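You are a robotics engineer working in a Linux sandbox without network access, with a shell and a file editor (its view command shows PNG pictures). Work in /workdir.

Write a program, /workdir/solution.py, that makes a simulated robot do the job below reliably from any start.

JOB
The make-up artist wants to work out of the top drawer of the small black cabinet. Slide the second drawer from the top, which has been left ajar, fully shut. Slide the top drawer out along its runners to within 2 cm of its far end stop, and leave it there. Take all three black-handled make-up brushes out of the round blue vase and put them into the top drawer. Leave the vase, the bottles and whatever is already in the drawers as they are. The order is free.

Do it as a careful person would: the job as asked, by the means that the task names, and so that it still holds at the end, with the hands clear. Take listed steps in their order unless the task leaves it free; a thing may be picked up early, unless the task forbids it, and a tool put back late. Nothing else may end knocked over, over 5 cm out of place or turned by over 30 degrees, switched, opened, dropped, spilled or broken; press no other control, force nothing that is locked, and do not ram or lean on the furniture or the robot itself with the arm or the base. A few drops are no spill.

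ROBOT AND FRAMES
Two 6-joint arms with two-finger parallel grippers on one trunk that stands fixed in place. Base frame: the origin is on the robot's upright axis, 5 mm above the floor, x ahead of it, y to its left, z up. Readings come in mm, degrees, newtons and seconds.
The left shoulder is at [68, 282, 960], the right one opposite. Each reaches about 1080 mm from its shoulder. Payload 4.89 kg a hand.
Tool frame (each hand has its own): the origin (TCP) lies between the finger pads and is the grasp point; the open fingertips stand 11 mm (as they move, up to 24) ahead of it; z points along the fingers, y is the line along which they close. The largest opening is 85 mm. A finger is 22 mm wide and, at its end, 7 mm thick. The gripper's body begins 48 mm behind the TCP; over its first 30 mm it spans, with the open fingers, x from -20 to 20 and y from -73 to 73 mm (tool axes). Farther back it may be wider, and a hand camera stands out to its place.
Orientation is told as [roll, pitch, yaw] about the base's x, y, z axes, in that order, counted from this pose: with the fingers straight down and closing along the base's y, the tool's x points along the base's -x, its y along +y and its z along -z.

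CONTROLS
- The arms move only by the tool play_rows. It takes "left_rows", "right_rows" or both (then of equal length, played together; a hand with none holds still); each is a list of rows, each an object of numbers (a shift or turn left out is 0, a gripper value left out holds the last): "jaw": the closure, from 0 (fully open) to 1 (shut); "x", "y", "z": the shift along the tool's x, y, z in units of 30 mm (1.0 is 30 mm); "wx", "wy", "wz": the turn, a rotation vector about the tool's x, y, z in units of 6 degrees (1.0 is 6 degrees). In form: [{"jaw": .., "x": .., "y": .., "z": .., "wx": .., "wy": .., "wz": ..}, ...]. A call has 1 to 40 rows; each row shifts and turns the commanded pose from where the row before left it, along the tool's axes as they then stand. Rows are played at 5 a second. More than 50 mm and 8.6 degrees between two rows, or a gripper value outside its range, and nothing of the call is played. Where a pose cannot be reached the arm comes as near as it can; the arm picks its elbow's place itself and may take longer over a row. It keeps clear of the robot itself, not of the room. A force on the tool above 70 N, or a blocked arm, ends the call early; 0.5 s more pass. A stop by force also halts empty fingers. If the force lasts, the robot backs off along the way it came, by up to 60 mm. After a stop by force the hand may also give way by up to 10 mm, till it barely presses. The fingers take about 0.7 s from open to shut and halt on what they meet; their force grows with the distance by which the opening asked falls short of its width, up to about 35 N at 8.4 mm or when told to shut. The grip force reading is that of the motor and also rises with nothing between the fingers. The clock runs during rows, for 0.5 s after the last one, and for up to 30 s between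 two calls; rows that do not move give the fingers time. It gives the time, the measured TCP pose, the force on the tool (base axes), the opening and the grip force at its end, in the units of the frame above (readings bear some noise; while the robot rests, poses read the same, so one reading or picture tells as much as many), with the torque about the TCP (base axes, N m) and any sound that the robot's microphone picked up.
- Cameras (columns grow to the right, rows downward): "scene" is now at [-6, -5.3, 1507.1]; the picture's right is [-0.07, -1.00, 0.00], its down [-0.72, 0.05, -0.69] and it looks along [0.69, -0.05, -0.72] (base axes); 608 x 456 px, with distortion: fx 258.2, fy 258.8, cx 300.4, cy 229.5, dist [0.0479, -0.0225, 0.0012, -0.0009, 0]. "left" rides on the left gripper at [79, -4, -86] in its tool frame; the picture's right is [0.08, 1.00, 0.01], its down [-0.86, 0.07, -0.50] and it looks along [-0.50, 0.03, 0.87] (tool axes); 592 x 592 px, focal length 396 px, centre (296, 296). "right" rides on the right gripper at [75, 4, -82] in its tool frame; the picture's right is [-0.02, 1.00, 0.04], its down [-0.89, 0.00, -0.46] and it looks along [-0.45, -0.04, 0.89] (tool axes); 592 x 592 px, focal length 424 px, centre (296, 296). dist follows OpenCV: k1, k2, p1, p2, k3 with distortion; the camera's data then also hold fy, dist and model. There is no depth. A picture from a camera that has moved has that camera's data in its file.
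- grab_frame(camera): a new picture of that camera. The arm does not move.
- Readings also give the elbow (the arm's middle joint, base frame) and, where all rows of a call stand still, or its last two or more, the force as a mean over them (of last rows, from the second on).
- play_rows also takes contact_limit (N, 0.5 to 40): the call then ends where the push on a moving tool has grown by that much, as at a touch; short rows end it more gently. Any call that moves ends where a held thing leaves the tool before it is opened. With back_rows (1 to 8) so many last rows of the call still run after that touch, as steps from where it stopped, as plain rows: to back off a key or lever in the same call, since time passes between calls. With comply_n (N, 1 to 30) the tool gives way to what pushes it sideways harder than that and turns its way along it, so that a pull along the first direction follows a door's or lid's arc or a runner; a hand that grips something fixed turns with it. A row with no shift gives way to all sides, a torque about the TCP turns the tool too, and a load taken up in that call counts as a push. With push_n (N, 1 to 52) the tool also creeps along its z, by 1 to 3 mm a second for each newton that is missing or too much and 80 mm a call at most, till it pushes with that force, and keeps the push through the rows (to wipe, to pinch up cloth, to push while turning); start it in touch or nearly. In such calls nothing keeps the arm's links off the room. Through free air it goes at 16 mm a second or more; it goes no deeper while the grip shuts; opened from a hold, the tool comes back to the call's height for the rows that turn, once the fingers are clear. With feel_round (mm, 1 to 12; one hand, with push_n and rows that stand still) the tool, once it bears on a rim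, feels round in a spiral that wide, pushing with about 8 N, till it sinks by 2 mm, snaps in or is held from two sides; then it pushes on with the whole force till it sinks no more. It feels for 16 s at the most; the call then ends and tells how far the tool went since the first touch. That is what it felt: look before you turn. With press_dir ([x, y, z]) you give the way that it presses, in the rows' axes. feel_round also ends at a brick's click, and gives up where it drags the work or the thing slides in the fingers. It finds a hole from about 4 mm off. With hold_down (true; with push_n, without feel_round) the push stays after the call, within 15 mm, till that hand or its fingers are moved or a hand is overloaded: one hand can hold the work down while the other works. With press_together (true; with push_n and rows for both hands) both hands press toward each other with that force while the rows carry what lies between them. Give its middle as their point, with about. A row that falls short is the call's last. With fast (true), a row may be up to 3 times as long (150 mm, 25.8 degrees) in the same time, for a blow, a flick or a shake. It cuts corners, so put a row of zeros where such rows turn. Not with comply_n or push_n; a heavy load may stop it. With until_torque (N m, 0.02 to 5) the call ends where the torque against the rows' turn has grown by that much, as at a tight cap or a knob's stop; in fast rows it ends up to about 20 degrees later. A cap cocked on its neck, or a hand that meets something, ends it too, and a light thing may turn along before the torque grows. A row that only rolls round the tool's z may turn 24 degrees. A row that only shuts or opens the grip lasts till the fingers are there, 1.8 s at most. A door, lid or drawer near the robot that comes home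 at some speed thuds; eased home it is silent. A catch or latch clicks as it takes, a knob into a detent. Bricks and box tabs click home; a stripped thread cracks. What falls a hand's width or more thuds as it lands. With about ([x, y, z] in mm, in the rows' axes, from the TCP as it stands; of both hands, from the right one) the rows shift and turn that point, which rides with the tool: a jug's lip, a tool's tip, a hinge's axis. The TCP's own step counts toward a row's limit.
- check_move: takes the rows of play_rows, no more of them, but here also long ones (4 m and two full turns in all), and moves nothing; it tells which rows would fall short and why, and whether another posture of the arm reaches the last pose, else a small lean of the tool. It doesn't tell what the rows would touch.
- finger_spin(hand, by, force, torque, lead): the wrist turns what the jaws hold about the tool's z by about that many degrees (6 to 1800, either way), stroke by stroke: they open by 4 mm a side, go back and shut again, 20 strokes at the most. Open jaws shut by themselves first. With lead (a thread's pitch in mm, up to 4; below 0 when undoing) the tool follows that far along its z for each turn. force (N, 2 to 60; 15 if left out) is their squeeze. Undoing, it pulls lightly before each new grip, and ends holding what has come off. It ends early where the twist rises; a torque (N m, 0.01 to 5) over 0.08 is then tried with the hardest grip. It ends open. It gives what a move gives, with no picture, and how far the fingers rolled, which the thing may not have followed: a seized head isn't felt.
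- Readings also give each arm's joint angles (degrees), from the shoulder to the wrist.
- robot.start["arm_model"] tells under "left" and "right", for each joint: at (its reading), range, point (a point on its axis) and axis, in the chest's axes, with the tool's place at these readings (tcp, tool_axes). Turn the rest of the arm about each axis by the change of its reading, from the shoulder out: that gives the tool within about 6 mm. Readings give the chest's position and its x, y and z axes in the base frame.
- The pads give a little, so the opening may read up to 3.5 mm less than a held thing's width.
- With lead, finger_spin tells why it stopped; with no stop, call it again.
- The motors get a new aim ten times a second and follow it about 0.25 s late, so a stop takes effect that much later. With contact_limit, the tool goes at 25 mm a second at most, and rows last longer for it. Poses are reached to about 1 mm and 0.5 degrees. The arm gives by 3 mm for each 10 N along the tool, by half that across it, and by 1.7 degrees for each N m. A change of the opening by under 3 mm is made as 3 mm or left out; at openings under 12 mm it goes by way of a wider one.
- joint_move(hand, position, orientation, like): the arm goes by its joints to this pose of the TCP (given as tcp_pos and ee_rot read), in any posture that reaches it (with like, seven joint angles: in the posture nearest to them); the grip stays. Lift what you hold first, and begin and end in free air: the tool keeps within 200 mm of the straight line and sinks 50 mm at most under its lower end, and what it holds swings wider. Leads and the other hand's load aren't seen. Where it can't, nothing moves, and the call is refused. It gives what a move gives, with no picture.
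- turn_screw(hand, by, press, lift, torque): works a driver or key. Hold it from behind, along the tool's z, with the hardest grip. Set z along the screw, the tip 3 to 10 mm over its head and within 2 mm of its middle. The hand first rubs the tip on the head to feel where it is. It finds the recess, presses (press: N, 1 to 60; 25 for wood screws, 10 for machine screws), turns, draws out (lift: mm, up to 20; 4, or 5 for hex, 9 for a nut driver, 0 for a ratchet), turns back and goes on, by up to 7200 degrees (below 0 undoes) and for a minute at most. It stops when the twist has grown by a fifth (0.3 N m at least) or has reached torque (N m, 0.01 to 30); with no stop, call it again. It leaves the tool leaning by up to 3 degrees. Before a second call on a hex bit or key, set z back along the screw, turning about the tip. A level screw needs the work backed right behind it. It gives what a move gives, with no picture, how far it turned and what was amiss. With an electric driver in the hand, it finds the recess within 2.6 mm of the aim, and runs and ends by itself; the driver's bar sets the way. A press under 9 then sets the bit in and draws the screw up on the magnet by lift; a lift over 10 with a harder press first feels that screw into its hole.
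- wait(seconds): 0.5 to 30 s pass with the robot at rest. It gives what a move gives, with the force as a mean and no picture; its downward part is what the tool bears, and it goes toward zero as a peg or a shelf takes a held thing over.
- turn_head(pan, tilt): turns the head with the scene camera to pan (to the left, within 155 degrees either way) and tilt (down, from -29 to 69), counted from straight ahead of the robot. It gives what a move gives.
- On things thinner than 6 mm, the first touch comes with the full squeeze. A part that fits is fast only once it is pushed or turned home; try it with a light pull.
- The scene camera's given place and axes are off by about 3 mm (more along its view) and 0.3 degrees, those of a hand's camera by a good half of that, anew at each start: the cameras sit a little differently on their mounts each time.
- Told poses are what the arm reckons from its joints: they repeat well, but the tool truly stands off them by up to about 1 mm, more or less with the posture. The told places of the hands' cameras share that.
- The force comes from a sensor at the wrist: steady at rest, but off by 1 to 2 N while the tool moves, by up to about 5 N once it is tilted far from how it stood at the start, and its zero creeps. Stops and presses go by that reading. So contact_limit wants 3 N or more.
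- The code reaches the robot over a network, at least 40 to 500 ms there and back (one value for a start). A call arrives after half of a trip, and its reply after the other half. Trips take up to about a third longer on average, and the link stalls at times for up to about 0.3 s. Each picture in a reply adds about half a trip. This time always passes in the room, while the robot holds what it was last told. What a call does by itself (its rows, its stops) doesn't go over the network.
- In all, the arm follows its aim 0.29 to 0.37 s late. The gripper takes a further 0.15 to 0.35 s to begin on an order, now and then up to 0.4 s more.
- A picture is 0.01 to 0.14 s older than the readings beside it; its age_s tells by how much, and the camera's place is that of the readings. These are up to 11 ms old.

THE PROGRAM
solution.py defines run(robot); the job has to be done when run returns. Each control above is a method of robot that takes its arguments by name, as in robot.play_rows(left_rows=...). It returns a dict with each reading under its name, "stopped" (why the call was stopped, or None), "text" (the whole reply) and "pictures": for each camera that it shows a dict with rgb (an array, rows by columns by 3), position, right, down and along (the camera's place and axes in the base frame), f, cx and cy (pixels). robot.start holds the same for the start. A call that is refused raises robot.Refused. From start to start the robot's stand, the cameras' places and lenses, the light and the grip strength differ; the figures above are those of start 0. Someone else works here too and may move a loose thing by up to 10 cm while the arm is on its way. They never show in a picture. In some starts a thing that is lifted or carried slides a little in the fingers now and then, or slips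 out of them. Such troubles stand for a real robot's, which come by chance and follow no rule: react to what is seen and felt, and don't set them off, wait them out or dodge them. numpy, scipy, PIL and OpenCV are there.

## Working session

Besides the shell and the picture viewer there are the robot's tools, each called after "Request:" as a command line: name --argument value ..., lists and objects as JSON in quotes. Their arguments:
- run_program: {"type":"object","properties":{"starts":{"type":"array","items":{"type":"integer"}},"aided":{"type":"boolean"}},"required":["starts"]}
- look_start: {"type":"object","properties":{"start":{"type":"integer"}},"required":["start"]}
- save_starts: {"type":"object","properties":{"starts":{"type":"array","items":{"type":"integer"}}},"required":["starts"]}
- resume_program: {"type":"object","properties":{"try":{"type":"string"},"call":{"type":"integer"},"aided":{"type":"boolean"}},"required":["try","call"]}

Start 0 reads:
time_s: 0.0
left_tcp_pos: [548.9, 313.0, 1156.8]
left_ee_rot: [0.0, 0.0, 0.0]
left_force: [0.0, 0.0, 0.0]
left_wrist_torque: [0.0, 0.0, 0.0]
left_opening: 85.2
left_gripper_force: 0.0
left_joint angles: [-3.2, -1.3, 0.0, 89.3, 88.0, 90.0, -3.1]
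left_elbow: [51.0, 411.9, 1385.1]
right_tcp_pos: [523.1, -203.6, 1141.9]
right_ee_rot: [-0.2, 0.0, 0.2]
right_force: [0.0, 0.0, 0.0]
right_wrist_torque: [0.0, 0.0, 0.0]
right_opening: 85.2
right_gripper_force: 0.0
right_joint angles: [9.9, 0.2, 0.0, 90.0, 90.2, 90.2, 9.7]
right_elbow: [60.0, -413.0, 1385.1]
chest position: [-0.0, 0.0, 960.1]
chest axes: [[1.0, 0.0, 0.0], [0.0, 1.0, 0.0], [0.0, 0.0, 1.0]]
head pan, tilt: [-3.8, 46.4]
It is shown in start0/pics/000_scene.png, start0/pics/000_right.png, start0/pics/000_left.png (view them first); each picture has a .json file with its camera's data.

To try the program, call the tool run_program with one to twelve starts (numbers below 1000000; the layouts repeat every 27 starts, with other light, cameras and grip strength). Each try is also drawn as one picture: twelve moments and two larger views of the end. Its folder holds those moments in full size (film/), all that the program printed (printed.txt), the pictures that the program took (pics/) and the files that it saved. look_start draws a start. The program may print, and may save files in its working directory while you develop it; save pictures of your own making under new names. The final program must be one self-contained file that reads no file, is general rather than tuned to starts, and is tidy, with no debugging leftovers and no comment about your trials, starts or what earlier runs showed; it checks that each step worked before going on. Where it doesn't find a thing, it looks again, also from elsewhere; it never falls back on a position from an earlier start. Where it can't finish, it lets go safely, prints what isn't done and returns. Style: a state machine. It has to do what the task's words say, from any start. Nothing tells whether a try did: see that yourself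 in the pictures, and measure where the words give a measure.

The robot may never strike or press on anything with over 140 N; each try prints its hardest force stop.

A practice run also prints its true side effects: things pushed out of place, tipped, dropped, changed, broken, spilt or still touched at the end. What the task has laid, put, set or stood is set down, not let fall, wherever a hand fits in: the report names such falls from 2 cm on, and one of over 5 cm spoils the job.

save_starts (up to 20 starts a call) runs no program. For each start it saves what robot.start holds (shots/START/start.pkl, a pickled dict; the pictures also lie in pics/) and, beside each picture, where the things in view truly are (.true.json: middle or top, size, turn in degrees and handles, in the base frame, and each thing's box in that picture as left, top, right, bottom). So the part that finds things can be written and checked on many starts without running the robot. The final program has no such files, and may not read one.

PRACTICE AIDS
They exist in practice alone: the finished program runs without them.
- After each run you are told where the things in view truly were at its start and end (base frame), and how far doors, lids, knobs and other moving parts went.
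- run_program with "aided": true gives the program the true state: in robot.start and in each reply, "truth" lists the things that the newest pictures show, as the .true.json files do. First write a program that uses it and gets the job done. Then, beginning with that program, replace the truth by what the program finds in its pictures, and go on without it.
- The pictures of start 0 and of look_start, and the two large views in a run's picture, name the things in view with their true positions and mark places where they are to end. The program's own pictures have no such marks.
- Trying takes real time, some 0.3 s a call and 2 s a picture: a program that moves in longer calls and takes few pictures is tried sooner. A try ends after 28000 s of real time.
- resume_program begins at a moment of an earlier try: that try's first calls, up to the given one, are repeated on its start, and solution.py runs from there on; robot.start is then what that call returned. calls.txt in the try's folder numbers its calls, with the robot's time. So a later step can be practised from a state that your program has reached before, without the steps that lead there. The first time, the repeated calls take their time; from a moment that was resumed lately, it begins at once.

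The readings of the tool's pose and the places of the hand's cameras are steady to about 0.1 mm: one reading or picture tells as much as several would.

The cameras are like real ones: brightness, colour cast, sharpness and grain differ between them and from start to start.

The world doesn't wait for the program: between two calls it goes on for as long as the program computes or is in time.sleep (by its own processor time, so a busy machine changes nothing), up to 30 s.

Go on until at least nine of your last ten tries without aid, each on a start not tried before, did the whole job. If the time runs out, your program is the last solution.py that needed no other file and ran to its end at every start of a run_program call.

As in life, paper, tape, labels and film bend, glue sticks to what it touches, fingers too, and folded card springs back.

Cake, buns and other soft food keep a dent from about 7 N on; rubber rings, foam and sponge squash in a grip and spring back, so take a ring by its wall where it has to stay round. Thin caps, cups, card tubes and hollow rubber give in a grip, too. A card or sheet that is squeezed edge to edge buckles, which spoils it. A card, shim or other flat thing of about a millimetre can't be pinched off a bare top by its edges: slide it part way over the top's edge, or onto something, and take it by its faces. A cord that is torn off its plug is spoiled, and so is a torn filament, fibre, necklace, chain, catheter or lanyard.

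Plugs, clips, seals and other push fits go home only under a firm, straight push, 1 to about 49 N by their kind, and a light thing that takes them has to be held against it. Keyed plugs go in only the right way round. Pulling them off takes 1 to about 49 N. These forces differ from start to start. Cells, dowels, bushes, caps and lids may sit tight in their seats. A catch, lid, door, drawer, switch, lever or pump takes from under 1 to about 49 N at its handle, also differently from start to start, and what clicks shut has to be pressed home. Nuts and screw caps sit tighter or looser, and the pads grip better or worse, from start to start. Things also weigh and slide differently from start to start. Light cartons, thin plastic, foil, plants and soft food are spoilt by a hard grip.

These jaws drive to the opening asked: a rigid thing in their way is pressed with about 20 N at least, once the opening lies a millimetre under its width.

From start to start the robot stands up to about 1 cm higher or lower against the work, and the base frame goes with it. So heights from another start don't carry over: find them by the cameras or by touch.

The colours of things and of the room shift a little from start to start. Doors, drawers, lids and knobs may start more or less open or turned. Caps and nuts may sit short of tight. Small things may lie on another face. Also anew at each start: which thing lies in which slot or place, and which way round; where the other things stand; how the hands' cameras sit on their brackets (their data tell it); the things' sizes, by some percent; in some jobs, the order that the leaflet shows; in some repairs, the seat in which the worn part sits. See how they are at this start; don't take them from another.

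```bash
cd /workdir && ls -laR . | head -50 && cat start0/pics/*.json; nproc; free -g; python3 -V; pip list 2>/dev/null
```

```text
.:
total 16
drwxr-xr-x  4 agent agent 4096 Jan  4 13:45 .
drwxr-xr-x 22 root  root  4096 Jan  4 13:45 ..
drwxr-xr-x  2 agent agent 4096 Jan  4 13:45 pics
drwxr-xr-x  3 agent agent 4096 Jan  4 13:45 start0

./pics:
total 8
drwxr-xr-x 2 agent agent 4096 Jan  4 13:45 .
drwxr-xr-x 4 agent agent 4096 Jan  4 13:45 ..

./start0:
total 12
drwxr-xr-x 3 agent agent 4096 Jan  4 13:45 .
drwxr-xr-x 4 agent agent 4096 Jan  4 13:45 ..
drwxr-xr-x 2 agent agent 4096 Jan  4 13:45 pics

./start0/pics:
total 1232
drwxr-xr-x 2 agent agent   4096 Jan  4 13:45 .
drwxr-xr-x 3 agent agent   4096 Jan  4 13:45 ..
-rw-r--r-- 1 agent agent    196 Jan  1  1970 000_left.json
-rw-r--r-- 1 agent agent 450003 Jan  1  1970 000_left.png
-rw-r--r-- 1 agent agent    196 Jan  1  1970 000_right.json
-rw-r--r-- 1 agent agent 382404 Jan  1  1970 000_right.png
-rw-r--r-- 1 agent agent    272 Jan  1  1970 000_scene.json
-rw-r--r-- 1 agent agent 402830 Jan  1  1970 000_scene.png
{"position": [470.6, 307.8, 1243.6], "right": [-0.0775, 0.9969, -0.011], "down": [0.8638, 0.0727, 0.4986], "along": [0.4979, 0.0291, -0.8668], "f": 396.1, "cx": 296.0, "cy": 296.0, "age_s": 0.032}{"position": [447.2, -198.3, 1223.3], "right": [0.0177, 0.999, -0.0418], "down": [0.8905, 0.0034, 0.455], "along": [0.4546, -0.0453, -0.8895], "f": 423.6, "cx": 296.0, "cy": 296.0, "age_s": 0.041}{"position": [-6.0, -5.3, 1507.1], "right": [-0.0663, -0.9978, 0.0], "down": [-0.7224, 0.048, -0.6898], "along": [0.6883, -0.0457, -0.724], "f": 258.2, "cx": 300.4, "cy": 229.5, "fy": 258.8, "dist": [0.0479, -0.0225, 0.0012, -0.0009, 0], "model": "radial", "age_s": 0.019}2
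               total        used        free      shared  buff/cache   available
Mem:               3           0           3           0           0           3
Swap:              0           0           0
Python 3.13.15
```

View /workdir/start0/pics/000_scene.png

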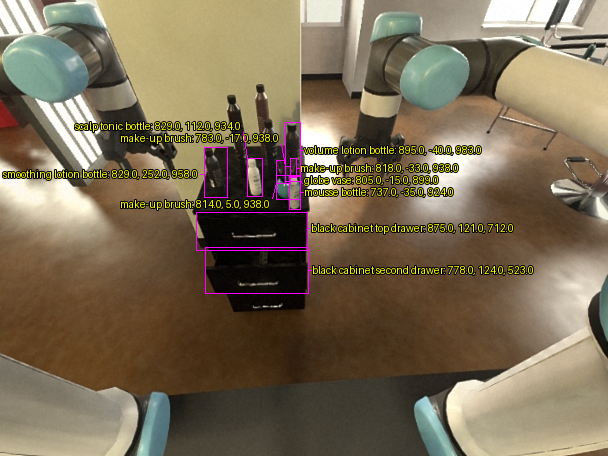

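View /workdir/start0/pics/000_right.png

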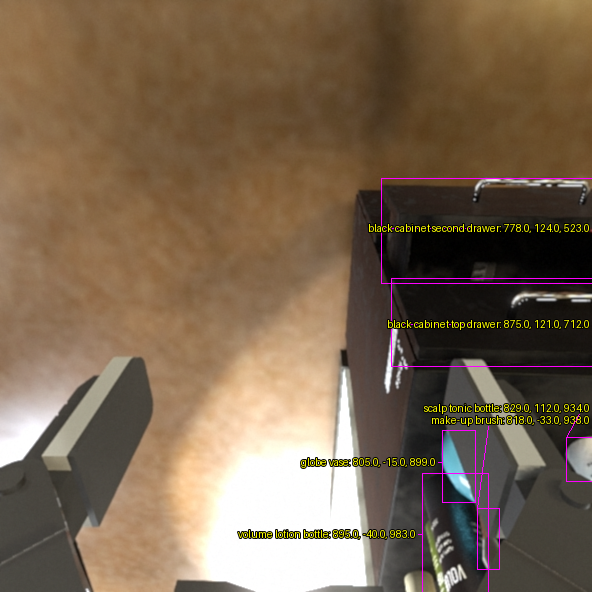

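View /workdir/start0/pics/000_left.png

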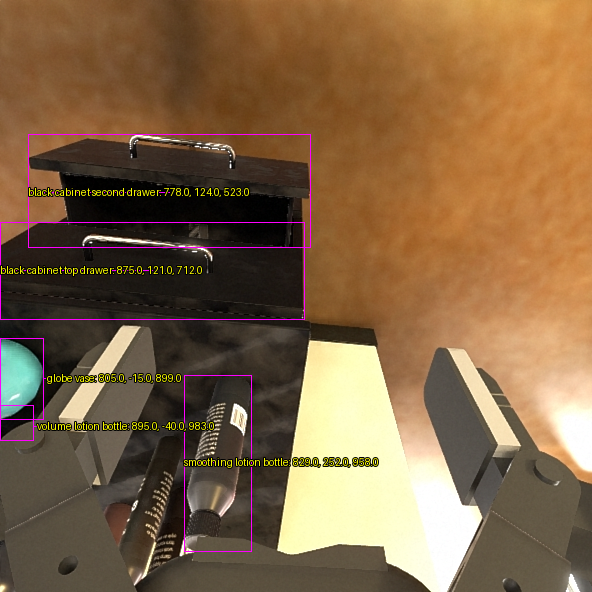

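Request:
save_starts --starts '[0,1,2,3,4,5,6,7,8,9,10,11,12,13]'

```text
shots/0: start.pkl, pics/000_scene.true.json, pics/000_right.true.json, pics/000_left.true.json
shots/1: start.pkl, pics/000_scene.true.json, pics/000_right.true.json, pics/000_left.true.json
shots/2: start.pkl, pics/000_scene.true.json, pics/000_right.true.json, pics/000_left.true.json
shots/3: start.pkl, pics/000_scene.true.json, pics/000_right.true.json, pics/000_left.true.json
shots/4: start.pkl, pics/000_scene.true.json, pics/000_right.true.json, pics/000_left.true.json
shots/5: start.pkl, pics/000_scene.true.json, pics/000_right.true.json, pics/000_left.true.json
shots/6: start.pkl, pics/000_scene.true.json, pics/000_right.true.json, pics/000_left.true.json
shots/7: start.pkl, pics/000_scene.true.json, pics/000_right.true.json, pics/000_left.true.json
shots/8: start.pkl, pics/000_scene.true.json, pics/000_right.true.json, pics/000_left.true.json
shots/9: start.pkl, pics/000_scene.true.json, pics/000_right.true.json, pics/000_left.true.json
shots/10: start.pkl, pics/000_scene.true.json, pics/000_right.true.json, pics/000_left.true.json
shots/11: start.pkl, pics/000_scene.true.json, pics/000_right.true.json, pics/000_left.true.json
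shots/12: start.pkl, pics/000_scene.true.json, pics/000_right.true.json, pics/000_left.true.json
shots/13: start.pkl, pics/000_scene.true.json, pics/000_right.true.json, pics/000_left.true.json
```

```bash
cd /workdir && ls -R shots/0; cat shots/0/pics/000_scene.true.json; echo; python3 -c "
import pickle
d=pickle.load(open('shots/0/start.pkl','rb'))
for k,v in d.items():
    if k=='pictures':
        for c,p in v.items():
            print(c,{a:(b if a!='rgb' else b.shape) for a,b in p.items()})
    else: print(repr(k),repr(v))
"; python3 -c "import cv2,scipy,numpy;print(cv2.__version__,scipy.__version__,numpy.__version__)"; python3 -c "import matplotlib"; python3 -c "import torch";python3 -c "import sklearn"; which gcc
```

```text
shots/0:
pics
start.pkl

shots/0/pics:
000_left.json
000_left.png
000_left.true.json
000_right.json
000_right.png
000_right.true.json
000_scene.json
000_scene.png
000_scene.true.json
{"time_s": 0.0, "things": [{"name": "black cabinet second drawer", "centre": [778.0, 124.0, 523.0], "handles": [[588.0, 129.0, 572.0]], "moves": "slides", "axis": [-1.0, 0.03, 0.0], "now": 96.2, "shut_open": [0.0, 300.0], "box": [205, 247, 308, 293]}, {"name": "black cabinet top drawer", "centre": [875.0, 121.0, 712.0], "handles": [[684.0, 126.0, 761.0]], "moves": "slides", "axis": [-1.0, 0.03, 0.0], "now": 0.0, "shut_open": [0.0, 300.0], "box": [196, 212, 307, 250]}, {"name": "make-up brush", "centre": [783.0, -17.0, 938.0], "size": [18.0, 18.0, 142.0], "yaw": -174.0, "tilt": 9, "foot_top_z": [866.0, 1009.0], "box": [285, 166, 290, 183]}, {"name": "make-up brush", "centre": [814.0, 5.0, 938.0], "size": [18.0, 18.0, 142.0], "yaw": 66.0, "tilt": 9, "foot_top_z": [866.0, 1009.0], "box": [276, 160, 285, 183]}, {"name": "make-up brush", "centre": [818.0, -33.0, 938.0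], "size": [18.0, 18.0, 142.0], "yaw": -54.0, "tilt": 9, "foot_top_z": [866.0, 1009.0], "box": [290, 158, 296, 177]}, {"name": "smoothing lotion bottle", "centre": [829.0, 252.0, 958.0], "size": [45.0, 45.0, 192.0], "yaw": 86.0, "tilt": 0, "foot_top_z": [862.0, 1054.0], "box": [204, 147, 227, 197]}, {"name": "mousse bottle", "centre": [737.0, -35.0, 924.0], "size": [38.0, 38.0, 125.0], "yaw": -42.0, "tilt": 0, "foot_top_z": [862.0, 987.0], "box": [289, 176, 300, 209]}, {"name": "scalp tonic bottle", "centre": [829.0, 112.0, 934.0], "size": [42.0, 42.0, 145.0], "yaw": -52.0, "tilt": 0, "foot_top_z": [862.0, 1006.0], "box": [247, 158, 262, 196]}, {"name": "globe vase", "centre": [805.0, -15.0, 899.0], "size": [92.0, 90.0, 74.0], "yaw": 6.0, "tilt": 0, "foot_top_z": [862.0, 936.0], "box": [276, 175, 300, 199]}, {"name": "volume lotion bottle", "centre": [895.0, -40.0, 983.0], "size": [52.0, 52.0, 243.0], "yaw": -12.0, "tilt": 0, "foot_top_z": [862.0, 1105.0], "box": [285, 122, 300, 181]}]}
'stopped' None
'text' 'time_s: 0.0\nleft_tcp_pos: [548.9, 313.0, 1156.8]\nleft_ee_rot: [0.0, 0.0, 0.0]\nleft_force: [0.0, 0.0, 0.0]\nleft_wrist_torque: [0.0, 0.0, 0.0]\nleft_opening: 85.2\nleft_gripper_force: 0.0\nleft_joint angles: [-3.2, -1.3, 0.0, 89.3, 88.0, 90.0, -3.1]\nleft_elbow: [51.0, 411.9, 1385.1]\nright_tcp_pos: [523.1, -203.6, 1141.9]\nright_ee_rot: [-0.2, 0.0, 0.2]\nright_force: [0.0, 0.0, 0.0]\nright_wrist_torque: [0.0, 0.0, 0.0]\nright_opening: 85.2\nright_gripper_force: 0.0\nright_joint angles: [9.9, 0.2, 0.0, 90.0, 90.2, 90.2, 9.7]\nright_elbow: [60.0, -413.0, 1385.1]\nchest position: [-0.0, 0.0, 960.1]\nchest axes: [[1.0, 0.0, 0.0], [0.0, 1.0, 0.0], [0.0, 0.0, 1.0]]\nhead pan, tilt: [-3.8, 46.4]'
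'time_s' 0.0
'left_tcp_pos' [548.9, 313.0, 1156.8]
'left_ee_rot' [0.0, 0.0, 0.0]
'left_force' [0.0, 0.0, 0.0]
'left_wrist_torque' [0.0, 0.0, 0.0]
'left_opening' 85.2
'left_gripper_force' 0.0
'left_joint angles' [-3.2, -1.3, 0.0, 89.3, 88.0, 90.0, -3.1]
'left_elbow' [51.0, 411.9, 1385.1]
'right_tcp_pos' [523.1, -203.6, 1141.9]
'right_ee_rot' [-0.2, 0.0, 0.2]
'right_force' [0.0, 0.0, 0.0]
'right_wrist_torque' [0.0, 0.0, 0.0]
'right_opening' 85.2
'right_gripper_force' 0.0
'right_joint angles' [9.9, 0.2, 0.0, 90.0, 90.2, 90.2, 9.7]
'right_elbow' [60.0, -413.0, 1385.1]
'chest position' [-0.0, 0.0, 960.1]
'chest axes' [[1.0, 0.0, 0.0], [0.0, 1.0, 0.0], [0.0, 0.0, 1.0]]
'head pan, tilt' [-3.8, 46.4]
scene {'position': array([  -6. ,   -5.3, 1507.1]), 'right': array([-0.0663, -0.9978,  0.    ]), 'down': array([-0.7224,  0.048 , -0.6898]), 'along': array([ 0.6883, -0.0457, -0.724 ]), 'f': 258.2, 'cx': 300.4, 'cy': 229.5, 'fy': 258.8, 'dist': array([ 0.0479, -0.0225,  0.0012, -0.0009,  0.    ]), 'model': 'radial', 'age_s': 0.019, 'rgb': (456, 608, 3)}
right {'position': array([ 447.2, -198.3, 1223.3]), 'right': array([ 0.0177,  0.999 , -0.0418]), 'down': array([0.8905, 0.0034, 0.455 ]), 'along': array([ 0.4546, -0.0453, -0.8895]), 'f': 423.6, 'cx': 296.0, 'cy': 296.0, 'age_s': 0.041, 'rgb': (592, 592, 3)}
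left {'position': array([ 470.6,  307.8, 1243.6]), 'right': array([-0.0775,  0.9969, -0.011 ]), 'down': array([0.8638, 0.0727, 0.4986]), 'along': array([ 0.4979,  0.0291, -0.8668]), 'f': 396.1, 'cx': 296.0, 'cy': 296.0, 'age_s': 0.032, 'rgb': (592, 592, 3)}
'arm_model' {'left': {'at': [-3.19, -1.3, 0.0, 89.29, 88.02, 90.0, -3.14], 'range': [[-170.0, 170.0], [-95.0, 112.0], [0.0, 0.0], [2.0, 164.0], [-66.0, 273.0], [-170.0, 170.0], [-175.0, 175.0]], 'point': [[60.0, 420.0, 0.0], [67.7, 282.2, 0.0], [67.7, 282.2, 0.0], [50.7, 412.5, 424.9], [441.9, 434.3, 438.7], [449.0, 307.4, 438.7], [548.9, 313.0, 338.8]], 'axis': [[0.0, 0.0, -1.0], [-0.0556, 0.9985, 0.0], [0.0, 0.0, 0.0], [-0.0556, 0.9985, 0.0], [0.0556, -0.9985, 0.0], [0.9985, 0.0556, 0.0007], [-0.0007, -0.0001, 1.0]], 'slides': [False, False, False, False, False, False, False], 'tcp': [549.0, 313.0, 196.7], 'tool_axes': [[-1.0, -0.0007, -0.0007], [-0.0007, 1.0, 0.0001], [0.0007, 0.0001, -1.0]]}, 'right': {'at': [9.93, 0.17, 0.0, 89.99, 90.17, 90.18, 9.71], 'range': [[-170.0, 170.0], [-95.0, 112.0], [0.0, 0.0], [2.0, 164.0], [-66.0, 273.0], [-170.0, 170.0], [-175.0, 175.0]], 'point': [[60.0, -420.0, 0.0], [36.2, -284.1, 0.0], [36.2, -284.1, 0.0], [60.0, -412.9, 425.0], [446.1, -345.3, 423.9], [424.2, -220.2, 423.9], [522.8, -203.3, 323.9]], 'axis': [[0.0, 0.0, 1.0], [-0.1724, 0.985, 0.0], [0.0, 0.0, 0.0], [-0.1724, 0.985, 0.0], [0.1724, -0.985, 0.0], [-0.985, -0.1724, -0.0002], [0.0008, -0.003, -1.0]], 'slides': [False, False, False, False, False, False, False], 'tcp': [522.9, -203.7, 181.9], 'tool_axes': [[-1.0, -0.0038, -0.0008], [-0.0038, 1.0, -0.003], [0.0008, -0.003, -1.0]]}}
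4.12.0 1.16.1 2.3.5Traceback (most recent call last):
  File "<string>", line 1, in <module>
    import matplotlib
ModuleNotFoundError: No module named 'matplotlib'
Traceback (most recent call last):
  File "<string>", line 1, in <module>
    import torch
ModuleNotFoundError: No module named 'torch'
Traceback (most recent call last):
  File "<string>", line 1, in <module>
    import sklearn
ModuleNotFoundError: No module named 'sklearn'
which: no gcc in (/usr/local/sbin:/usr/local/bin:/usr/sbin:/usr/bin:/sbin:/bin)
```

```bash
cd /workdir && mkdir -p dev && cat > dev/summ.py <<'E'
import json,pickle,sys
for s in map(int,sys.argv[1:]):
    d=pickle.load(open(f'shots/{s}/start.pkl','rb'))
    print('== start',s,'L',d['left_tcp_pos'],d['left_ee_rot'],'R',d['right_tcp_pos'],d['right_ee_rot'],'head',d['head pan, tilt'],d['pictures']['scene']['position'],d['pictures']['scene']['f'],d['pictures']['left']['f'],d['pictures']['right']['f'], d['chest position'])
    seen=set()
    for c in ['scene','left','right']:
        for t in json.load(open(f'shots/{s}/pics/000_{c}.true.json'))['things']:
            k=(t['name'],tuple(t['centre']))
            if k in seen: continue
            seen.add(k)
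            print('  ',t['name'],{a:b for a,b in t.items() if a not in('name','box','moves')})
E
python3 dev/summ.py 0 1 2 3 4 5 6 7 8 9 10 11 12 13 | sed "s/'//g; s/\.0//g"
python3 - <<'E'
from PIL import Image
W=Image.new('RGB',(608*3,456*3))
for i in range(9):
    W.paste(Image.open(f'/workdir/shots/{i+1}/pics/000_scene.png'),(608*(i%3),456*(i//3)))
W.save('/workdir/dev/m.png')
E
```

```text
== start 0 L [548.9, 313, 1156.8] [0, 0, 0] R [523.1, -203.6, 1141.9] [-0.2, 0, 0.2] head [-3.8, 46.4] [  -6.    -5.3 1507.1] 258.2 396.1 423.6 [-0, 0, 960.1]
   black cabinet second drawer {centre: [778, 124, 523], handles: [[588, 129, 572]], axis: [-1, 03, 0], now: 96.2, shut_open: [0, 300]}
   black cabinet top drawer {centre: [875, 121, 712], handles: [[684, 126, 761]], axis: [-1, 03, 0], now: 0, shut_open: [0, 300]}
   make-up brush {centre: [783, -17, 938], size: [18, 18, 142], yaw: -174, tilt: 9, foot_top_z: [866, 1009]}
   make-up brush {centre: [814, 5, 938], size: [18, 18, 142], yaw: 66, tilt: 9, foot_top_z: [866, 1009]}
   make-up brush {centre: [818, -33, 938], size: [18, 18, 142], yaw: -54, tilt: 9, foot_top_z: [866, 1009]}
   smoothing lotion bottle {centre: [829, 252, 958], size: [45, 45, 192], yaw: 86, tilt: 0, foot_top_z: [862, 1054]}
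   mousse bottle {centre: [737, -35, 924], size: [38, 38, 125], yaw: -42, tilt: 0, foot_top_z: [862, 987]}
   scalp tonic bottle {centre: [829, 112, 934], size: [42, 42, 145], yaw: -52, tilt: 0, foot_top_z: [862, 1006]}
   globe vase {centre: [805, -15, 899], size: [92, 90, 74], yaw: 6, tilt: 0, foot_top_z: [862, 936]}
   volume lotion bottle {centre: [895, -40, 983], size: [52, 52, 243], yaw: -12, tilt: 0, foot_top_z: [862, 1105]}
== start 1 L [495.9, 260.9, 1172.4] [0, 0, -0.1] R [521.7, -204.8, 1188.7] [0.1, 0, -0.1] head [17.5, 48.1] [ -10.9   23.6 1504.6] 320 364.3 366.3 [0.1, -0.2, 960.1]
   black cabinet second drawer {centre: [777, 137, 526], handles: [[587, 125, 575]], axis: [-1, -06, 0], now: 97.4, shut_open: [0, 300]}
   black cabinet top drawer {centre: [874, 144, 715], handles: [[684, 131, 764]], axis: [-1, -06, 0], now: 0, shut_open: [0, 300]}
   make-up brush {centre: [800, -3, 941], size: [18, 18, 142], yaw: -174, tilt: 9, foot_top_z: [869, 1012]}
   make-up brush {centre: [832, 19, 941], size: [18, 18, 142], yaw: 66, tilt: 9, foot_top_z: [869, 1012]}
   make-up brush {centre: [835, -19, 941], size: [18, 18, 142], yaw: -54, tilt: 9, foot_top_z: [869, 1012]}
   smoothing lotion bottle {centre: [775, 280, 964], size: [50, 50, 199], yaw: 137, tilt: 0, foot_top_z: [865, 1063]}
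   mousse bottle {centre: [752, -25, 926], size: [39, 39, 123], yaw: -36, tilt: 0, foot_top_z: [865, 987]}
   scalp tonic bottle {centre: [816, 131, 943], size: [44, 44, 156], yaw: -50, tilt: 0, foot_top_z: [865, 1021]}
== start 2 L [533.7, 171.5, 1188.3] [0, 0, 0] R [486.9, -276.6, 1179.7] [-0.1, 0, 0.1] head [-14.2, 51.8] [ -13.   -18.5 1499.8] 269.7 398.8 382.2 [0, 0, 960]
   black cabinet second drawer {centre: [742, 6, 535], handles: [[553, 27, 584]], axis: [-0.99, 0.11, 0], now: 127.3, shut_open: [0, 300]}
   black cabinet top drawer {centre: [869, -7, 725], handles: [[679, 13, 774]], axis: [-0.99, 0.11, 0], now: 0, shut_open: [0, 300]}
   make-up brush {centre: [769, -141, 950], size: [18, 18, 142], yaw: 167, tilt: 9, foot_top_z: [879, 1022]}
   make-up brush {centre: [806, -130, 950], size: [18, 18, 142], yaw: 47, tilt: 9, foot_top_z: [879, 1022]}
   make-up brush {centre: [797, -167, 950], size: [18, 18, 142], yaw: -73, tilt: 9, foot_top_z: [879, 1022]}
   mousse bottle {centre: [719, -152, 932], size: [37, 37, 116], yaw: -46, tilt: 0, foot_top_z: [874, 991]}
   smoothing lotion bottle {centre: [857, 97, 971], size: [49, 49, 194], yaw: 144, tilt: 0, foot_top_z: [874, 1068]}
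   scalp tonic bottle {centre: [786, -39, 950], size: [41, 41, 151], yaw: -75, tilt: 0, foot_top_z: [874, 1025]}
   globe vase {centre: [791, -146, 911], size: [92, 90, 74], yaw: -13, tilt: 0, foot_top_z: [874, 948]}
   volume lotion bottle {centre: [876, -169, 994], size: [53, 53, 240], yaw: -16, tilt: 0, foot_top_z: [874, 1114]}
== start 3 L [553.9, 368.7, 1147.5] [-0.1, 0.1, 0] R [462, -106.9, 1167.6] [0, -0.1, -0.1] head [25, 42.9] [ -10.8   35.  1511.9] 270.4 350.1 400.5 [0, -0.1, 959.9]
   black cabinet second drawer {centre: [760, 150, 524], handles: [[570, 143, 573]], axis: [-1, -04, 0], now: 138.9, shut_open: [0, 300]}
   black cabinet top drawer {centre: [899, 155, 713], handles: [[709, 148, 762]], axis: [-1, -04, 0], now: 0, shut_open: [0, 300]}
   make-up brush {centre: [820, 1, 939], size: [18, 18, 142], yaw: 179, tilt: 9, foot_top_z: [867, 1010]}
   make-up brush {centre: [853, 19, 939], size: [18, 18, 142], yaw: 59, tilt: 9, foot_top_z: [867, 1010]}
   make-up brush {centre: [852, -19, 939], size: [18, 18, 142], yaw: -61, tilt: 9, foot_top_z: [867, 1010]}
   smoothing lotion bottle {centre: [844, 292, 971], size: [45, 45, 217], yaw: 143, tilt: 0, foot_top_z: [863, 1079]}
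   mousse bottle {centre: [781, 45, 927], size: [38, 38, 128], yaw: -58, tilt: 0, foot_top_z: [863, 991]}
   scalp tonic bottle {centre: [827, 116, 938], size: [45, 45, 151], yaw: 4, tilt: 0, foot_top_z: [863, 1014]}
== start 4 L [593, 442.2, 1126.3] [0, 0.1, 0] R [543.6, -137.6, 1121.7] [0, 0, 0] head [28.1, 52.7] [ -20.4   35.1 1498.6] 303.8 350.1 372.3 [-0.1, 0.1, 959.9]
   black cabinet second drawer {centre: [685, 214, 520], handles: [[496, 192, 569]], axis: [-0.99, -0.12, 0], now: 137.7, shut_open: [0, 300]}
   black cabinet top drawer {centre: [822, 231, 709], handles: [[633, 208, 758]], axis: [-0.99, -0.12, 0], now: 0, shut_open: [0, 300]}
   make-up brush {centre: [754, 86, 934], size: [18, 18, 142], yaw: -164, tilt: 10, foot_top_z: [863, 1006]}
   make-up brush {centre: [789, 102, 934], size: [18, 18, 142], yaw: 53, tilt: 9, foot_top_z: [863, 1006]}
   make-up brush {centre: [790, 67, 934], size: [18, 18, 142], yaw: -38, tilt: 9, foot_top_z: [863, 1006]}
   smoothing lotion bottle {centre: [730, 285, 964], size: [47, 47, 211], yaw: 68, tilt: 0, foot_top_z: [859, 1070]}
   mousse bottle {centre: [715, 37, 918], size: [43, 43, 119], yaw: -35, tilt: 0, foot_top_z: [859, 977]}
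   scalp tonic bottle {centre: [797, 203, 933], size: [40, 40, 148], yaw: -23, tilt: 0, foot_top_z: [859, 1007]}
   globe vase {centre: [776, 84, 896], size: [92, 90, 74], yaw: -6, tilt: 0, foot_top_z: [859, 933]}
   hair rinse bottle {centre: [950, 316, 996], size: [53, 53, 274], yaw: 124, tilt: 0, foot_top_z: [859, 1133]}
   volume lotion bottle {centre: [866, 75, 985], size: [51, 51, 252], yaw: -3, tilt: 0, foot_top_z: [859, 1110]}
   texture lotion bottle {centre: [877, 158, 980], size: [54, 54, 242], yaw: -21, tilt: 0, foot_top_z: [859, 1101]}
   gloss serum bottle {centre: [933, 207, 956], size: [39, 39, 194], yaw: 31, tilt: 0, foot_top_z: [859, 1053]}
== start 5 L [502.4, 248.5, 1189.4] [0, 0, 0] R [566.6, -214.1, 1121.3] [0.1, 0, 0] head [-1.5, 54.5] [ -13.3   -1.9 1496.3] 260.9 404.1 345.8 [-0, -0.1, 960.2]
   black cabinet second drawer {centre: [689, 139, 537], handles: [[498, 133, 586]], axis: [-1, -03, 0], now: 128.1, shut_open: [0, 300]}
   black cabinet top drawer {centre: [817, 143, 726], handles: [[626, 137, 775]], axis: [-1, -03, 0], now: 0, shut_open: [0, 300]}
   make-up brush {centre: [737, -6, 951], size: [18, 18, 142], yaw: -170, tilt: 9, foot_top_z: [880, 1023]}
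   make-up brush {centre: [766, 19, 951], size: [18, 18, 142], yaw: 70, tilt: 9, foot_top_z: [880, 1023]}
   make-up brush {centre: [773, -19, 951], size: [18, 18, 142], yaw: -50, tilt: 9, foot_top_z: [880, 1023]}
   mousse bottle {centre: [693, -37, 936], size: [40, 40, 121], yaw: -66, tilt: 0, foot_top_z: [876, 996]}
   smoothing lotion bottle {centre: [721, 190, 982], size: [48, 48, 213], yaw: 152, tilt: 0, foot_top_z: [876, 1089]}
   globe vase {centre: [759, -2, 913], size: [92, 90, 74], yaw: 10, tilt: 0, foot_top_z: [876, 950]}
   scalp tonic bottle {centre: [743, 119, 952], size: [39, 39, 152], yaw: -60, tilt: 0, foot_top_z: [876, 1028]}
   volume lotion bottle {centre: [846, -6, 994], size: [50, 50, 238], yaw: 6, tilt: 0, foot_top_z: [876, 1113]}
   texture lotion bottle {centre: [848, 116, 995], size: [53, 53, 239], yaw: 12, tilt: 0, foot_top_z: [876, 1115]}
   tea tree lotion bottle {centre: [918, -3, 947], size: [45, 45, 143], yaw: 22, tilt: 0, foot_top_z: [876, 1019]}
== start 6 L [544.7, 294.4, 1194.7] [0, 0, 0] R [530.7, -179.7, 1111.6] [0, 0.1, 0] head [21.6, 54.1] [ -18.1   26.8 1496.7] 310.3 363.2 415.3 [0.1, 0, 960.1]
   black cabinet second drawer {centre: [711, 164, 523], handles: [[522, 145, 572]], axis: [-0.99, -0.1, 0], now: 103.6, shut_open: [0, 300]}
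   black cabinet top drawer {centre: [814, 174, 712], handles: [[625, 155, 761]], axis: [-0.99, -0.1, 0], now: 0, shut_open: [0, 300]}
   make-up brush {centre: [747, 18, 937], size: [18, 18, 142], yaw: -167, tilt: 9, foot_top_z: [866, 1009]}
   make-up brush {centre: [776, 44, 937], size: [18, 18, 142], yaw: 73, tilt: 9, foot_top_z: [866, 1009]}
   make-up brush {centre: [784, 7, 937], size: [18, 18, 142], yaw: -47, tilt: 9, foot_top_z: [866, 1009]}
   smoothing lotion bottle {centre: [703, 275, 968], size: [49, 49, 214], yaw: 73, tilt: 0, foot_top_z: [862, 1075]}
   mousse bottle {centre: [698, 2, 924], size: [38, 38, 126], yaw: -34, tilt: 0, foot_top_z: [862, 987]}
   scalp tonic bottle {centre: [719, 124, 936], size: [41, 41, 150], yaw: -33, tilt: 0, foot_top_z: [862, 1011]}
   globe vase {centre: [769, 23, 899], size: [92, 90, 74], yaw: 13, tilt: 0, foot_top_z: [862, 936]}
   texture lotion bottle {centre: [830, 147, 982], size: [56, 56, 241], yaw: 20, tilt: 0, foot_top_z: [862, 1103]}
   volume lotion bottle {centre: [855, 17, 985], size: [48, 48, 247], yaw: -4, tilt: 0, foot_top_z: [862, 1109]}
== start 7 L [508.7, 235.3, 1144.2] [0, -0.1, 0] R [574, -257.7, 1085.7] [0, 0, 0] head [12.9, 49.1] [ -10.1   17.5 1503.4] 270.3 381 366.8 [-0.1, 0.1, 960]
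   black cabinet second drawer {centre: [730, 35, 520], handles: [[540, 49, 569]], axis: [-1, 07, 0], now: 113.1, shut_open: [0, 300]}
   black cabinet top drawer {centre: [842, 27, 709], handles: [[653, 41, 758]], axis: [-1, 07, 0], now: 0, shut_open: [0, 300]}
   make-up brush {centre: [750, -113, 935], size: [18, 18, 142], yaw: -173, tilt: 9, foot_top_z: [863, 1006]}
   make-up brush {centre: [781, -91, 935], size: [18, 18, 142], yaw: 67, tilt: 9, foot_top_z: [863, 1006]}
   make-up brush {centre: [785, -128, 935], size: [18, 18, 142], yaw: -53, tilt: 9, foot_top_z: [863, 1006]}
   mousse bottle {centre: [698, -123, 923], size: [43, 43, 129], yaw: -44, tilt: 0, foot_top_z: [859, 988]}
   globe vase {centre: [772, -111, 896], size: [92, 90, 74], yaw: 7, tilt: 0, foot_top_z: [859, 933]}
   smoothing lotion bottle {centre: [744, 134, 964], size: [45, 45, 210], yaw: 41, tilt: 0, foot_top_z: [859, 1069]}
   volume lotion bottle {centre: [855, -134, 987], size: [47, 47, 255], yaw: -14, tilt: 0, foot_top_z: [859, 1114]}
   texture lotion bottle {centre: [867, -48, 974], size: [53, 53, 230], yaw: -2, tilt: 0, foot_top_z: [859, 1089]}
   scalp tonic bottle {centre: [784, 28, 931], size: [41, 41, 144], yaw: -12, tilt: 0, foot_top_z: [859, 1003]}
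   tea tree lotion bottle {centre: [949, -141, 929], size: [47, 47, 141], yaw: 12, tilt: 0, foot_top_z: [859, 1000]}
== start 8 L [573.8, 256.3, 1171.2] [0, 0, 0.1] R [574.8, -215.2, 1117.6] [0, 0.1, -0.1] head [13.1, 52.6] [ -13.5   17.  1498.6] 278 408.6 349.6 [0.1, 0, 960]
   black cabinet second drawer {centre: [740, 117, 536], handles: [[550, 111, 585]], axis: [-1, -03, 0], now: 106.5, shut_open: [0, 300]}
   black cabinet top drawer {centre: [847, 121, 725], handles: [[657, 114, 774]], axis: [-1, -03, 0], now: 0, shut_open: [0, 300]}
   make-up brush {centre: [768, -32, 950], size: [18, 18, 142], yaw: 162, tilt: 9, foot_top_z: [879, 1022]}
   make-up brush {centre: [801, -12, 950], size: [18, 18, 142], yaw: 62, tilt: 9, foot_top_z: [879, 1022]}
   make-up brush {centre: [802, -50, 950], size: [18, 18, 142], yaw: -67, tilt: 9, foot_top_z: [879, 1022]}
   mousse bottle {centre: [719, -44, 939], size: [38, 38, 130], yaw: -38, tilt: 0, foot_top_z: [875, 1004]}
   smoothing lotion bottle {centre: [803, 198, 978], size: [48, 48, 207], yaw: 87, tilt: 0, foot_top_z: [875, 1082]}
   globe vase {centre: [790, -31, 912], size: [92, 90, 74], yaw: 2, tilt: 0, foot_top_z: [875, 949]}
   scalp tonic bottle {centre: [837, 126, 948], size: [45, 45, 147], yaw: -27, tilt: 0, foot_top_z: [875, 1021]}
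   volume lotion bottle {centre: [877, -38, 996], size: [49, 49, 243], yaw: -8, tilt: 0, foot_top_z: [875, 1118]}
   texture lotion bottle {centre: [850, 48, 990], size: [52, 52, 231], yaw: 12, tilt: 0, foot_top_z: [875, 1106]}
   hair rinse bottle {centre: [949, 188, 1005], size: [58, 58, 260], yaw: 15, tilt: 0, foot_top_z: [875, 1135]}
== start 9 L [512, 229.4, 1199.5] [0, -0.1, 0] R [451.5, -145.9, 1203.4] [0, 0, 0] head [3.9, 46.9] [  -6.5    5.4 1506.3] 276.6 373.1 428.3 [-0, -0.1, 960]
   black cabinet second drawer {centre: [720, 127, 531], handles: [[531, 112, 580]], axis: [-1, -08, 0], now: 98.1, shut_open: [0, 300]}
   black cabinet top drawer {centre: [818, 134, 721], handles: [[628, 120, 770]], axis: [-1, -08, 0], now: 0, shut_open: [0, 300]}
   make-up brush {centre: [747, -23, 946], size: [18, 18, 142], yaw: -179, tilt: 9, foot_top_z: [875, 1018]}
   make-up brush {centre: [774, 5, 946], size: [18, 18, 142], yaw: 76, tilt: 9, foot_top_z: [875, 1018]}
   make-up brush {centre: [784, -32, 946], size: [18, 18, 142], yaw: -44, tilt: 9, foot_top_z: [875, 1018]}
   smoothing lotion bottle {centre: [788, 222, 978], size: [51, 51, 216], yaw: 44, tilt: 0, foot_top_z: [870, 1087]}
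   mousse bottle {centre: [698, -36, 937], size: [39, 39, 134], yaw: -36, tilt: 0, foot_top_z: [870, 1004]}
   scalp tonic bottle {centre: [786, 119, 945], size: [41, 41, 149], yaw: -51, tilt: 0, foot_top_z: [870, 1019]}
   texture lotion bottle {centre: [860, 108, 991], size: [49, 49, 241], yaw: 26, tilt: 0, foot_top_z: [870, 1111]}
== start 10 L [591, 352.2, 1140.4] [0, 0, 0] R [527.7, -188, 1180.8] [0, 0, 0.1] head [4.3, 51.6] [ -10.8    5.7 1499.9] 271.2 418.9 340.5 [0, -0.1, 960.1]
   black cabinet second drawer {centre: [738, 111, 525], handles: [[548, 108, 574]], axis: [-1, -01, 0], now: 108.2, shut_open: [0, 300]}
   black cabinet top drawer {centre: [847, 112, 715], handles: [[656, 109, 764]], axis: [-1, -01, 0], now: 0, shut_open: [0, 300]}
   make-up brush {centre: [767, -51, 940], size: [18, 18, 142], yaw: -163, tilt: 9, foot_top_z: [869, 1012]}
   make-up brush {centre: [793, -23, 940], size: [18, 18, 142], yaw: 76, tilt: 9, foot_top_z: [869, 1012]}
   make-up brush {centre: [804, -60, 940], size: [18, 18, 142], yaw: -43, tilt: 9, foot_top_z: [869, 1012]}
   smoothing lotion bottle {centre: [761, 186, 971], size: [50, 50, 214], yaw: 43, tilt: 0, foot_top_z: [864, 1079]}
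   scalp tonic bottle {centre: [803, 121, 942], size: [44, 44, 155], yaw: -44, tilt: 0, foot_top_z: [864, 1020]}
   mousse bottle {centre: [721, -5, 924], size: [41, 41, 119], yaw: -42, tilt: 0, foot_top_z: [864, 983]}
   globe vase {centre: [788, -45, 901], size: [92, 90, 74], yaw: 17, tilt: 0, foot_top_z: [864, 938]}
   volume lotion bottle {centre: [874, -47, 988], size: [54, 54, 247], yaw: -9, tilt: 0, foot_top_z: [864, 1111]}
   hair rinse bottle {centre: [965, 168, 998], size: [52, 52, 268], yaw: 106, tilt: 0, foot_top_z: [864, 1132]}
== start 11 L [541.8, 258.4, 1127.3] [0, 0, -0.1] R [533.1, -276.8, 1186.5] [0, 0, 0] head [-4.3, 45.1] [  -5.    -6.1 1509. ] 257 427.7 374.6 [0, -0.1, 960.1]
   black cabinet second drawer {centre: [692, 24, 529], handles: [[502, 37, 578]], axis: [-1, 07, 0], now: 132.6, shut_open: [0, 300]}
   black cabinet top drawer {centre: [825, 14, 718], handles: [[635, 28, 767]], axis: [-1, 07, 0], now: 0, shut_open: [0, 300]}
   make-up brush {centre: [733, -131, 944], size: [18, 18, 142], yaw: 165, tilt: 9, foot_top_z: [872, 1015]}
   make-up brush {centre: [770, -121, 944], size: [18, 18, 142], yaw: 45, tilt: 9, foot_top_z: [872, 1015]}
   make-up brush {centre: [760, -158, 944], size: [18, 18, 142], yaw: -75, tilt: 9, foot_top_z: [872, 1015]}
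   smoothing lotion bottle {centre: [823, 147, 976], size: [45, 45, 216], yaw: 64, tilt: 0, foot_top_z: [868, 1084]}
   mousse bottle {centre: [683, -94, 929], size: [38, 38, 124], yaw: -75, tilt: 0, foot_top_z: [868, 991]}
   scalp tonic bottle {centre: [749, 18, 944], size: [43, 43, 152], yaw: -53, tilt: 0, foot_top_z: [868, 1019]}
   globe vase {centre: [754, -137, 905], size: [92, 90, 74], yaw: -15, tilt: 0, foot_top_z: [868, 942]}
   volume lotion bottle {centre: [838, -147, 986], size: [48, 48, 237], yaw: -14, tilt: 0, foot_top_z: [868, 1104]}
   texture lotion bottle {centre: [828, -47, 979], size: [52, 52, 223], yaw: 0, tilt: 0, foot_top_z: [868, 1091]}
== start 12 L [643.8, 377.1, 1107.4] [0, -0.1, 0] R [456.6, -126.8, 1188.2] [0.1, 0, 0] head [14.6, 52.6] [ -13.9   18.8 1498.7] 271.4 374.7 429.6 [0.2, -0, 960]
   black cabinet second drawer {centre: [691, 147, 533], handles: [[500, 147, 582]], axis: [-1, 0, 0], now: 138.1, shut_open: [0, 300]}
   black cabinet top drawer {centre: [829, 147, 723], handles: [[639, 147, 772]], axis: [-1, 0, 0], now: 0, shut_open: [0, 300]}
   make-up brush {centre: [744, 8, 948], size: [18, 18, 142], yaw: -179, tilt: 9, foot_top_z: [877, 1020]}
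   make-up brush {centre: [777, 28, 948], size: [18, 18, 142], yaw: 49, tilt: 9, foot_top_z: [877, 1020]}
   make-up brush {centre: [778, -10, 948], size: [18, 18, 142], yaw: -59, tilt: 9, foot_top_z: [877, 1020]}
   smoothing lotion bottle {centre: [777, 272, 975], size: [47, 47, 205], yaw: 40, tilt: 0, foot_top_z: [872, 1078]}
   scalp tonic bottle {centre: [748, 128, 949], size: [44, 44, 154], yaw: -14, tilt: 0, foot_top_z: [872, 1026]}
   mousse bottle {centre: [718, -48, 935], size: [39, 39, 125], yaw: -28, tilt: 0, foot_top_z: [872, 997]}
   gloss serum bottle {centre: [906, 131, 983], size: [39, 39, 222], yaw: 43, tilt: 0, foot_top_z: [872, 1094]}
   texture lotion bottle {centre: [868, 66, 993], size: [54, 54, 242], yaw: 5, tilt: 0, foot_top_z: [872, 1115]}
   hair rinse bottle {centre: [1026, 198, 999], size: [59, 59, 254], yaw: 22, tilt: 0, foot_top_z: [872, 1126]}
   globe vase {centre: [766, 8, 909], size: [92, 90, 74], yaw: 1, tilt: 0, foot_top_z: [872, 946]}
== start 13 L [619.7, 371.8, 1148.5] [0, 0, -0.1] R [590.4, -139.6, 1092.5] [0, 0, -0.1] head [5.9, 51.1] [ -10.5    7.8 1500.6] 304 360.9 350 [0.1, 0.2, 959.9]
   black cabinet second drawer {centre: [728, 126, 522], handles: [[537, 135, 571]], axis: [-1, 05, 0], now: 142.1, shut_open: [0, 300]}
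   black cabinet top drawer {centre: [870, 120, 711], handles: [[679, 128, 760]], axis: [-1, 05, 0], now: 0, shut_open: [0, 300]}
   make-up brush {centre: [779, -26, 937], size: [18, 18, 142], yaw: 177, tilt: 9, foot_top_z: [865, 1008]}
   make-up brush {centre: [813, -9, 937], size: [18, 18, 142], yaw: 57, tilt: 9, foot_top_z: [865, 1008]}
   make-up brush {centre: [811, -47, 937], size: [18, 18, 142], yaw: -63, tilt: 9, foot_top_z: [865, 1008]}
   mousse bottle {centre: [729, -34, 926], size: [38, 38, 131], yaw: -43, tilt: 0, foot_top_z: [861, 992]}
   smoothing lotion bottle {centre: [776, 267, 965], size: [45, 45, 209], yaw: 69, tilt: 0, foot_top_z: [861, 1070]}
   globe vase {centre: [801, -27, 898], size: [92, 90, 74], yaw: -3, tilt: 0, foot_top_z: [861, 935]}
   volume lotion bottle {centre: [906, -51, 974], size: [54, 54, 226], yaw: 12, tilt: 0, foot_top_z: [861, 1086]}
   texture lotion bottle {centre: [911, 42, 976], size: [48, 48, 231], yaw: -38, tilt: 0, foot_top_z: [861, 1092]}
   scalp tonic bottle {centre: [844, 114, 941], size: [45, 45, 160], yaw: -45, tilt: 0, foot_top_z: [861, 1021]}
   hair rinse bottle {centre: [1003, 212, 995], size: [57, 57, 268], yaw: 65, tilt: 0, foot_top_z: [861, 1129]}
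```

View /workdir/dev/m.png

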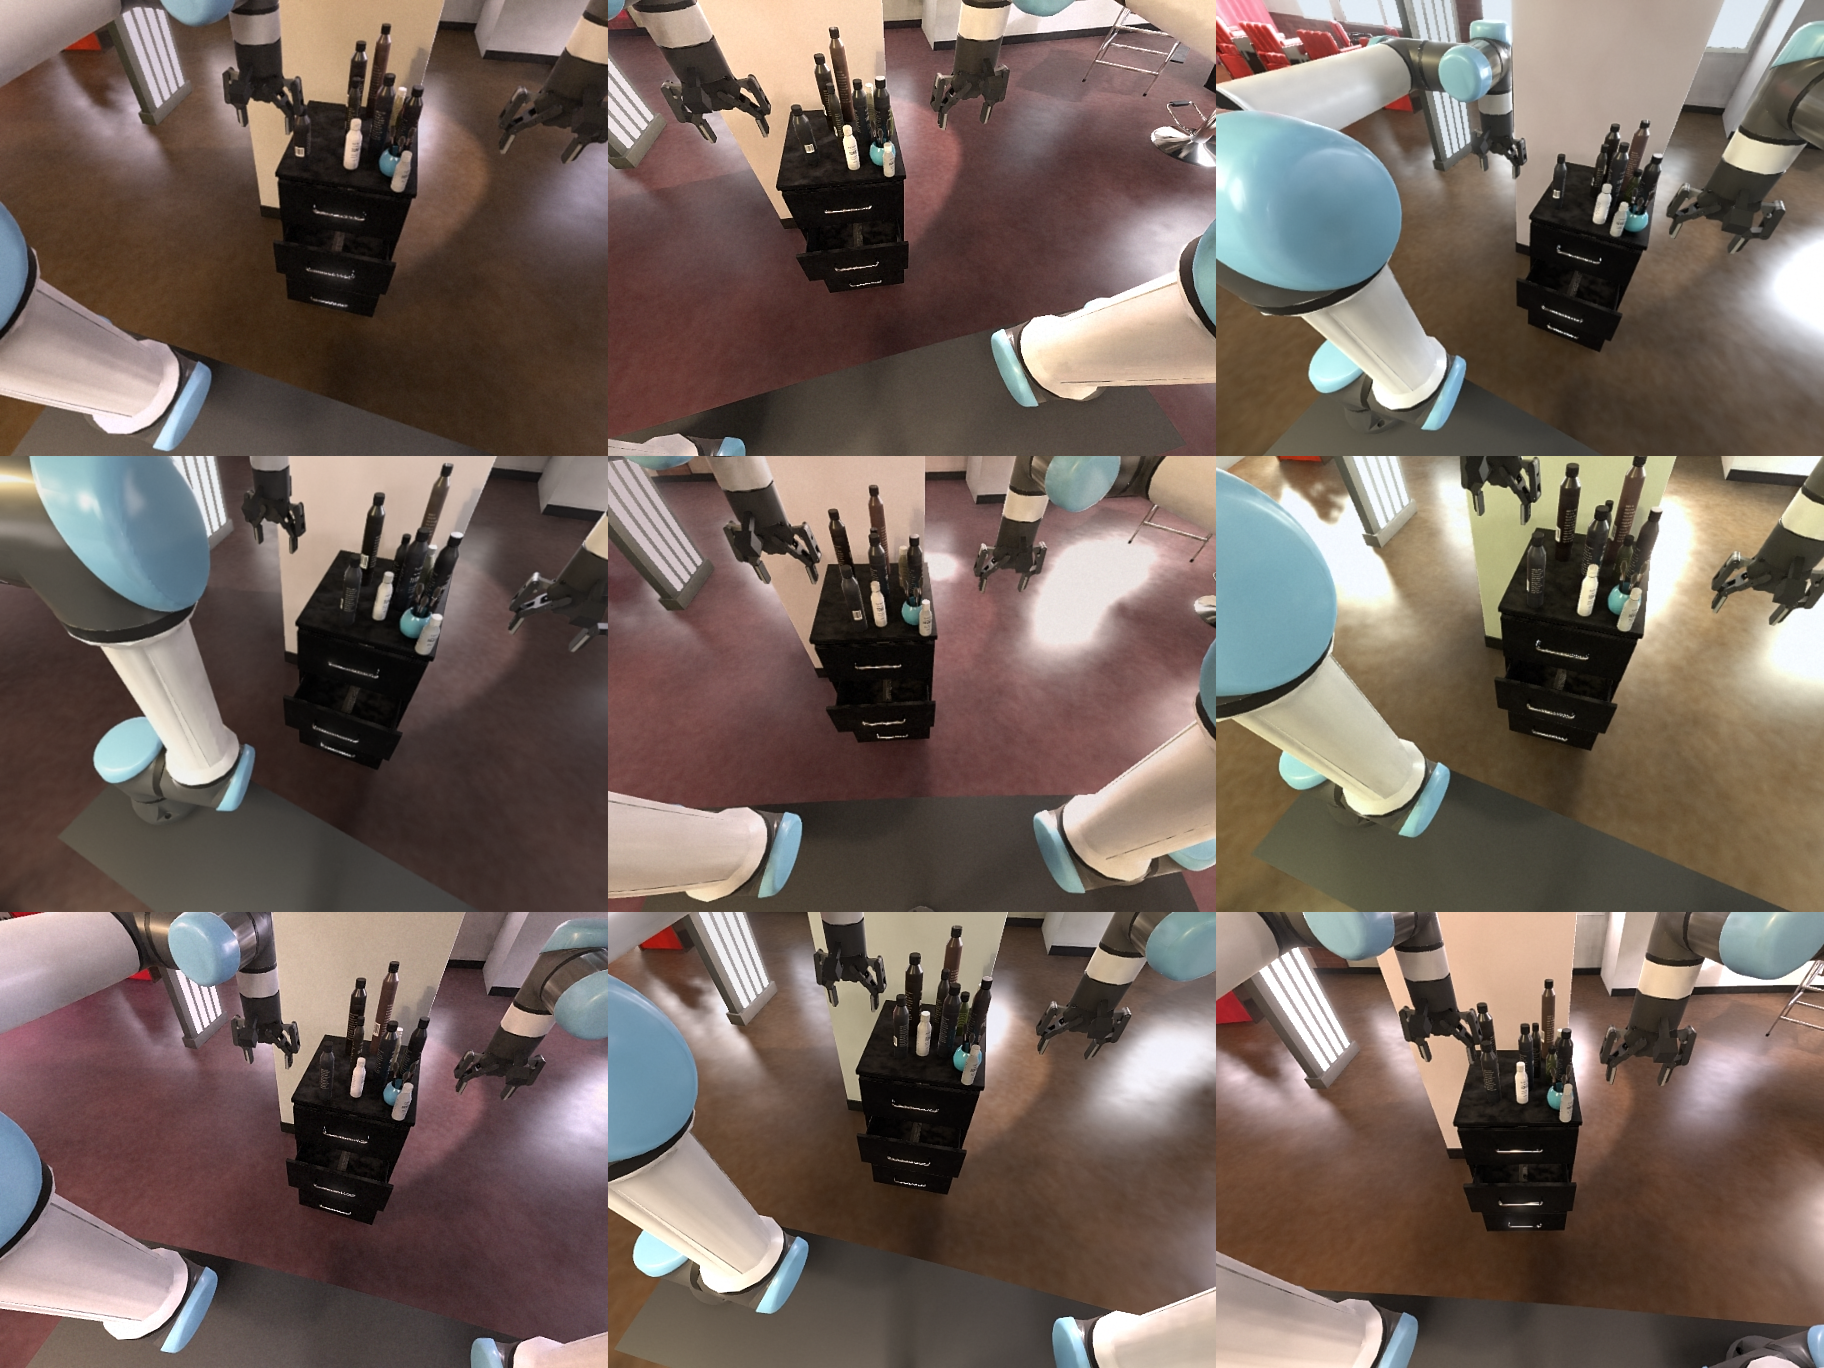

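```bash
cd /workdir && python3 - <<'E'
from PIL import Image
import numpy as np
a=Image.open('shots/6/pics/000_scene.png').crop((270,0,470,300)).resize((800,1200),Image.LANCZOS)
b=Image.open('shots/4/pics/000_scene.png').crop((270,15,470,315)).resize((800,1200),Image.LANCZOS)
W=Image.new('RGB',(1600,1200));W.paste(a,(0,0));W.paste(b,(800,0))
W=Image.fromarray((255*(np.array(W)/255.)**0.6).astype('uint8'))
W.save('dev/m.png')
W=Image.new('RGB',(592*3,592*2))
for i,s in enumerate([4,7,12]):
    W.paste(Image.open(f'shots/{s}/pics/000_right.png'),(592*i,0))
    W.paste(Image.open(f'shots/{s}/pics/000_left.png'),(592*i,592))
W.save('dev/m2.png')
E
```

```text
(no output)
```

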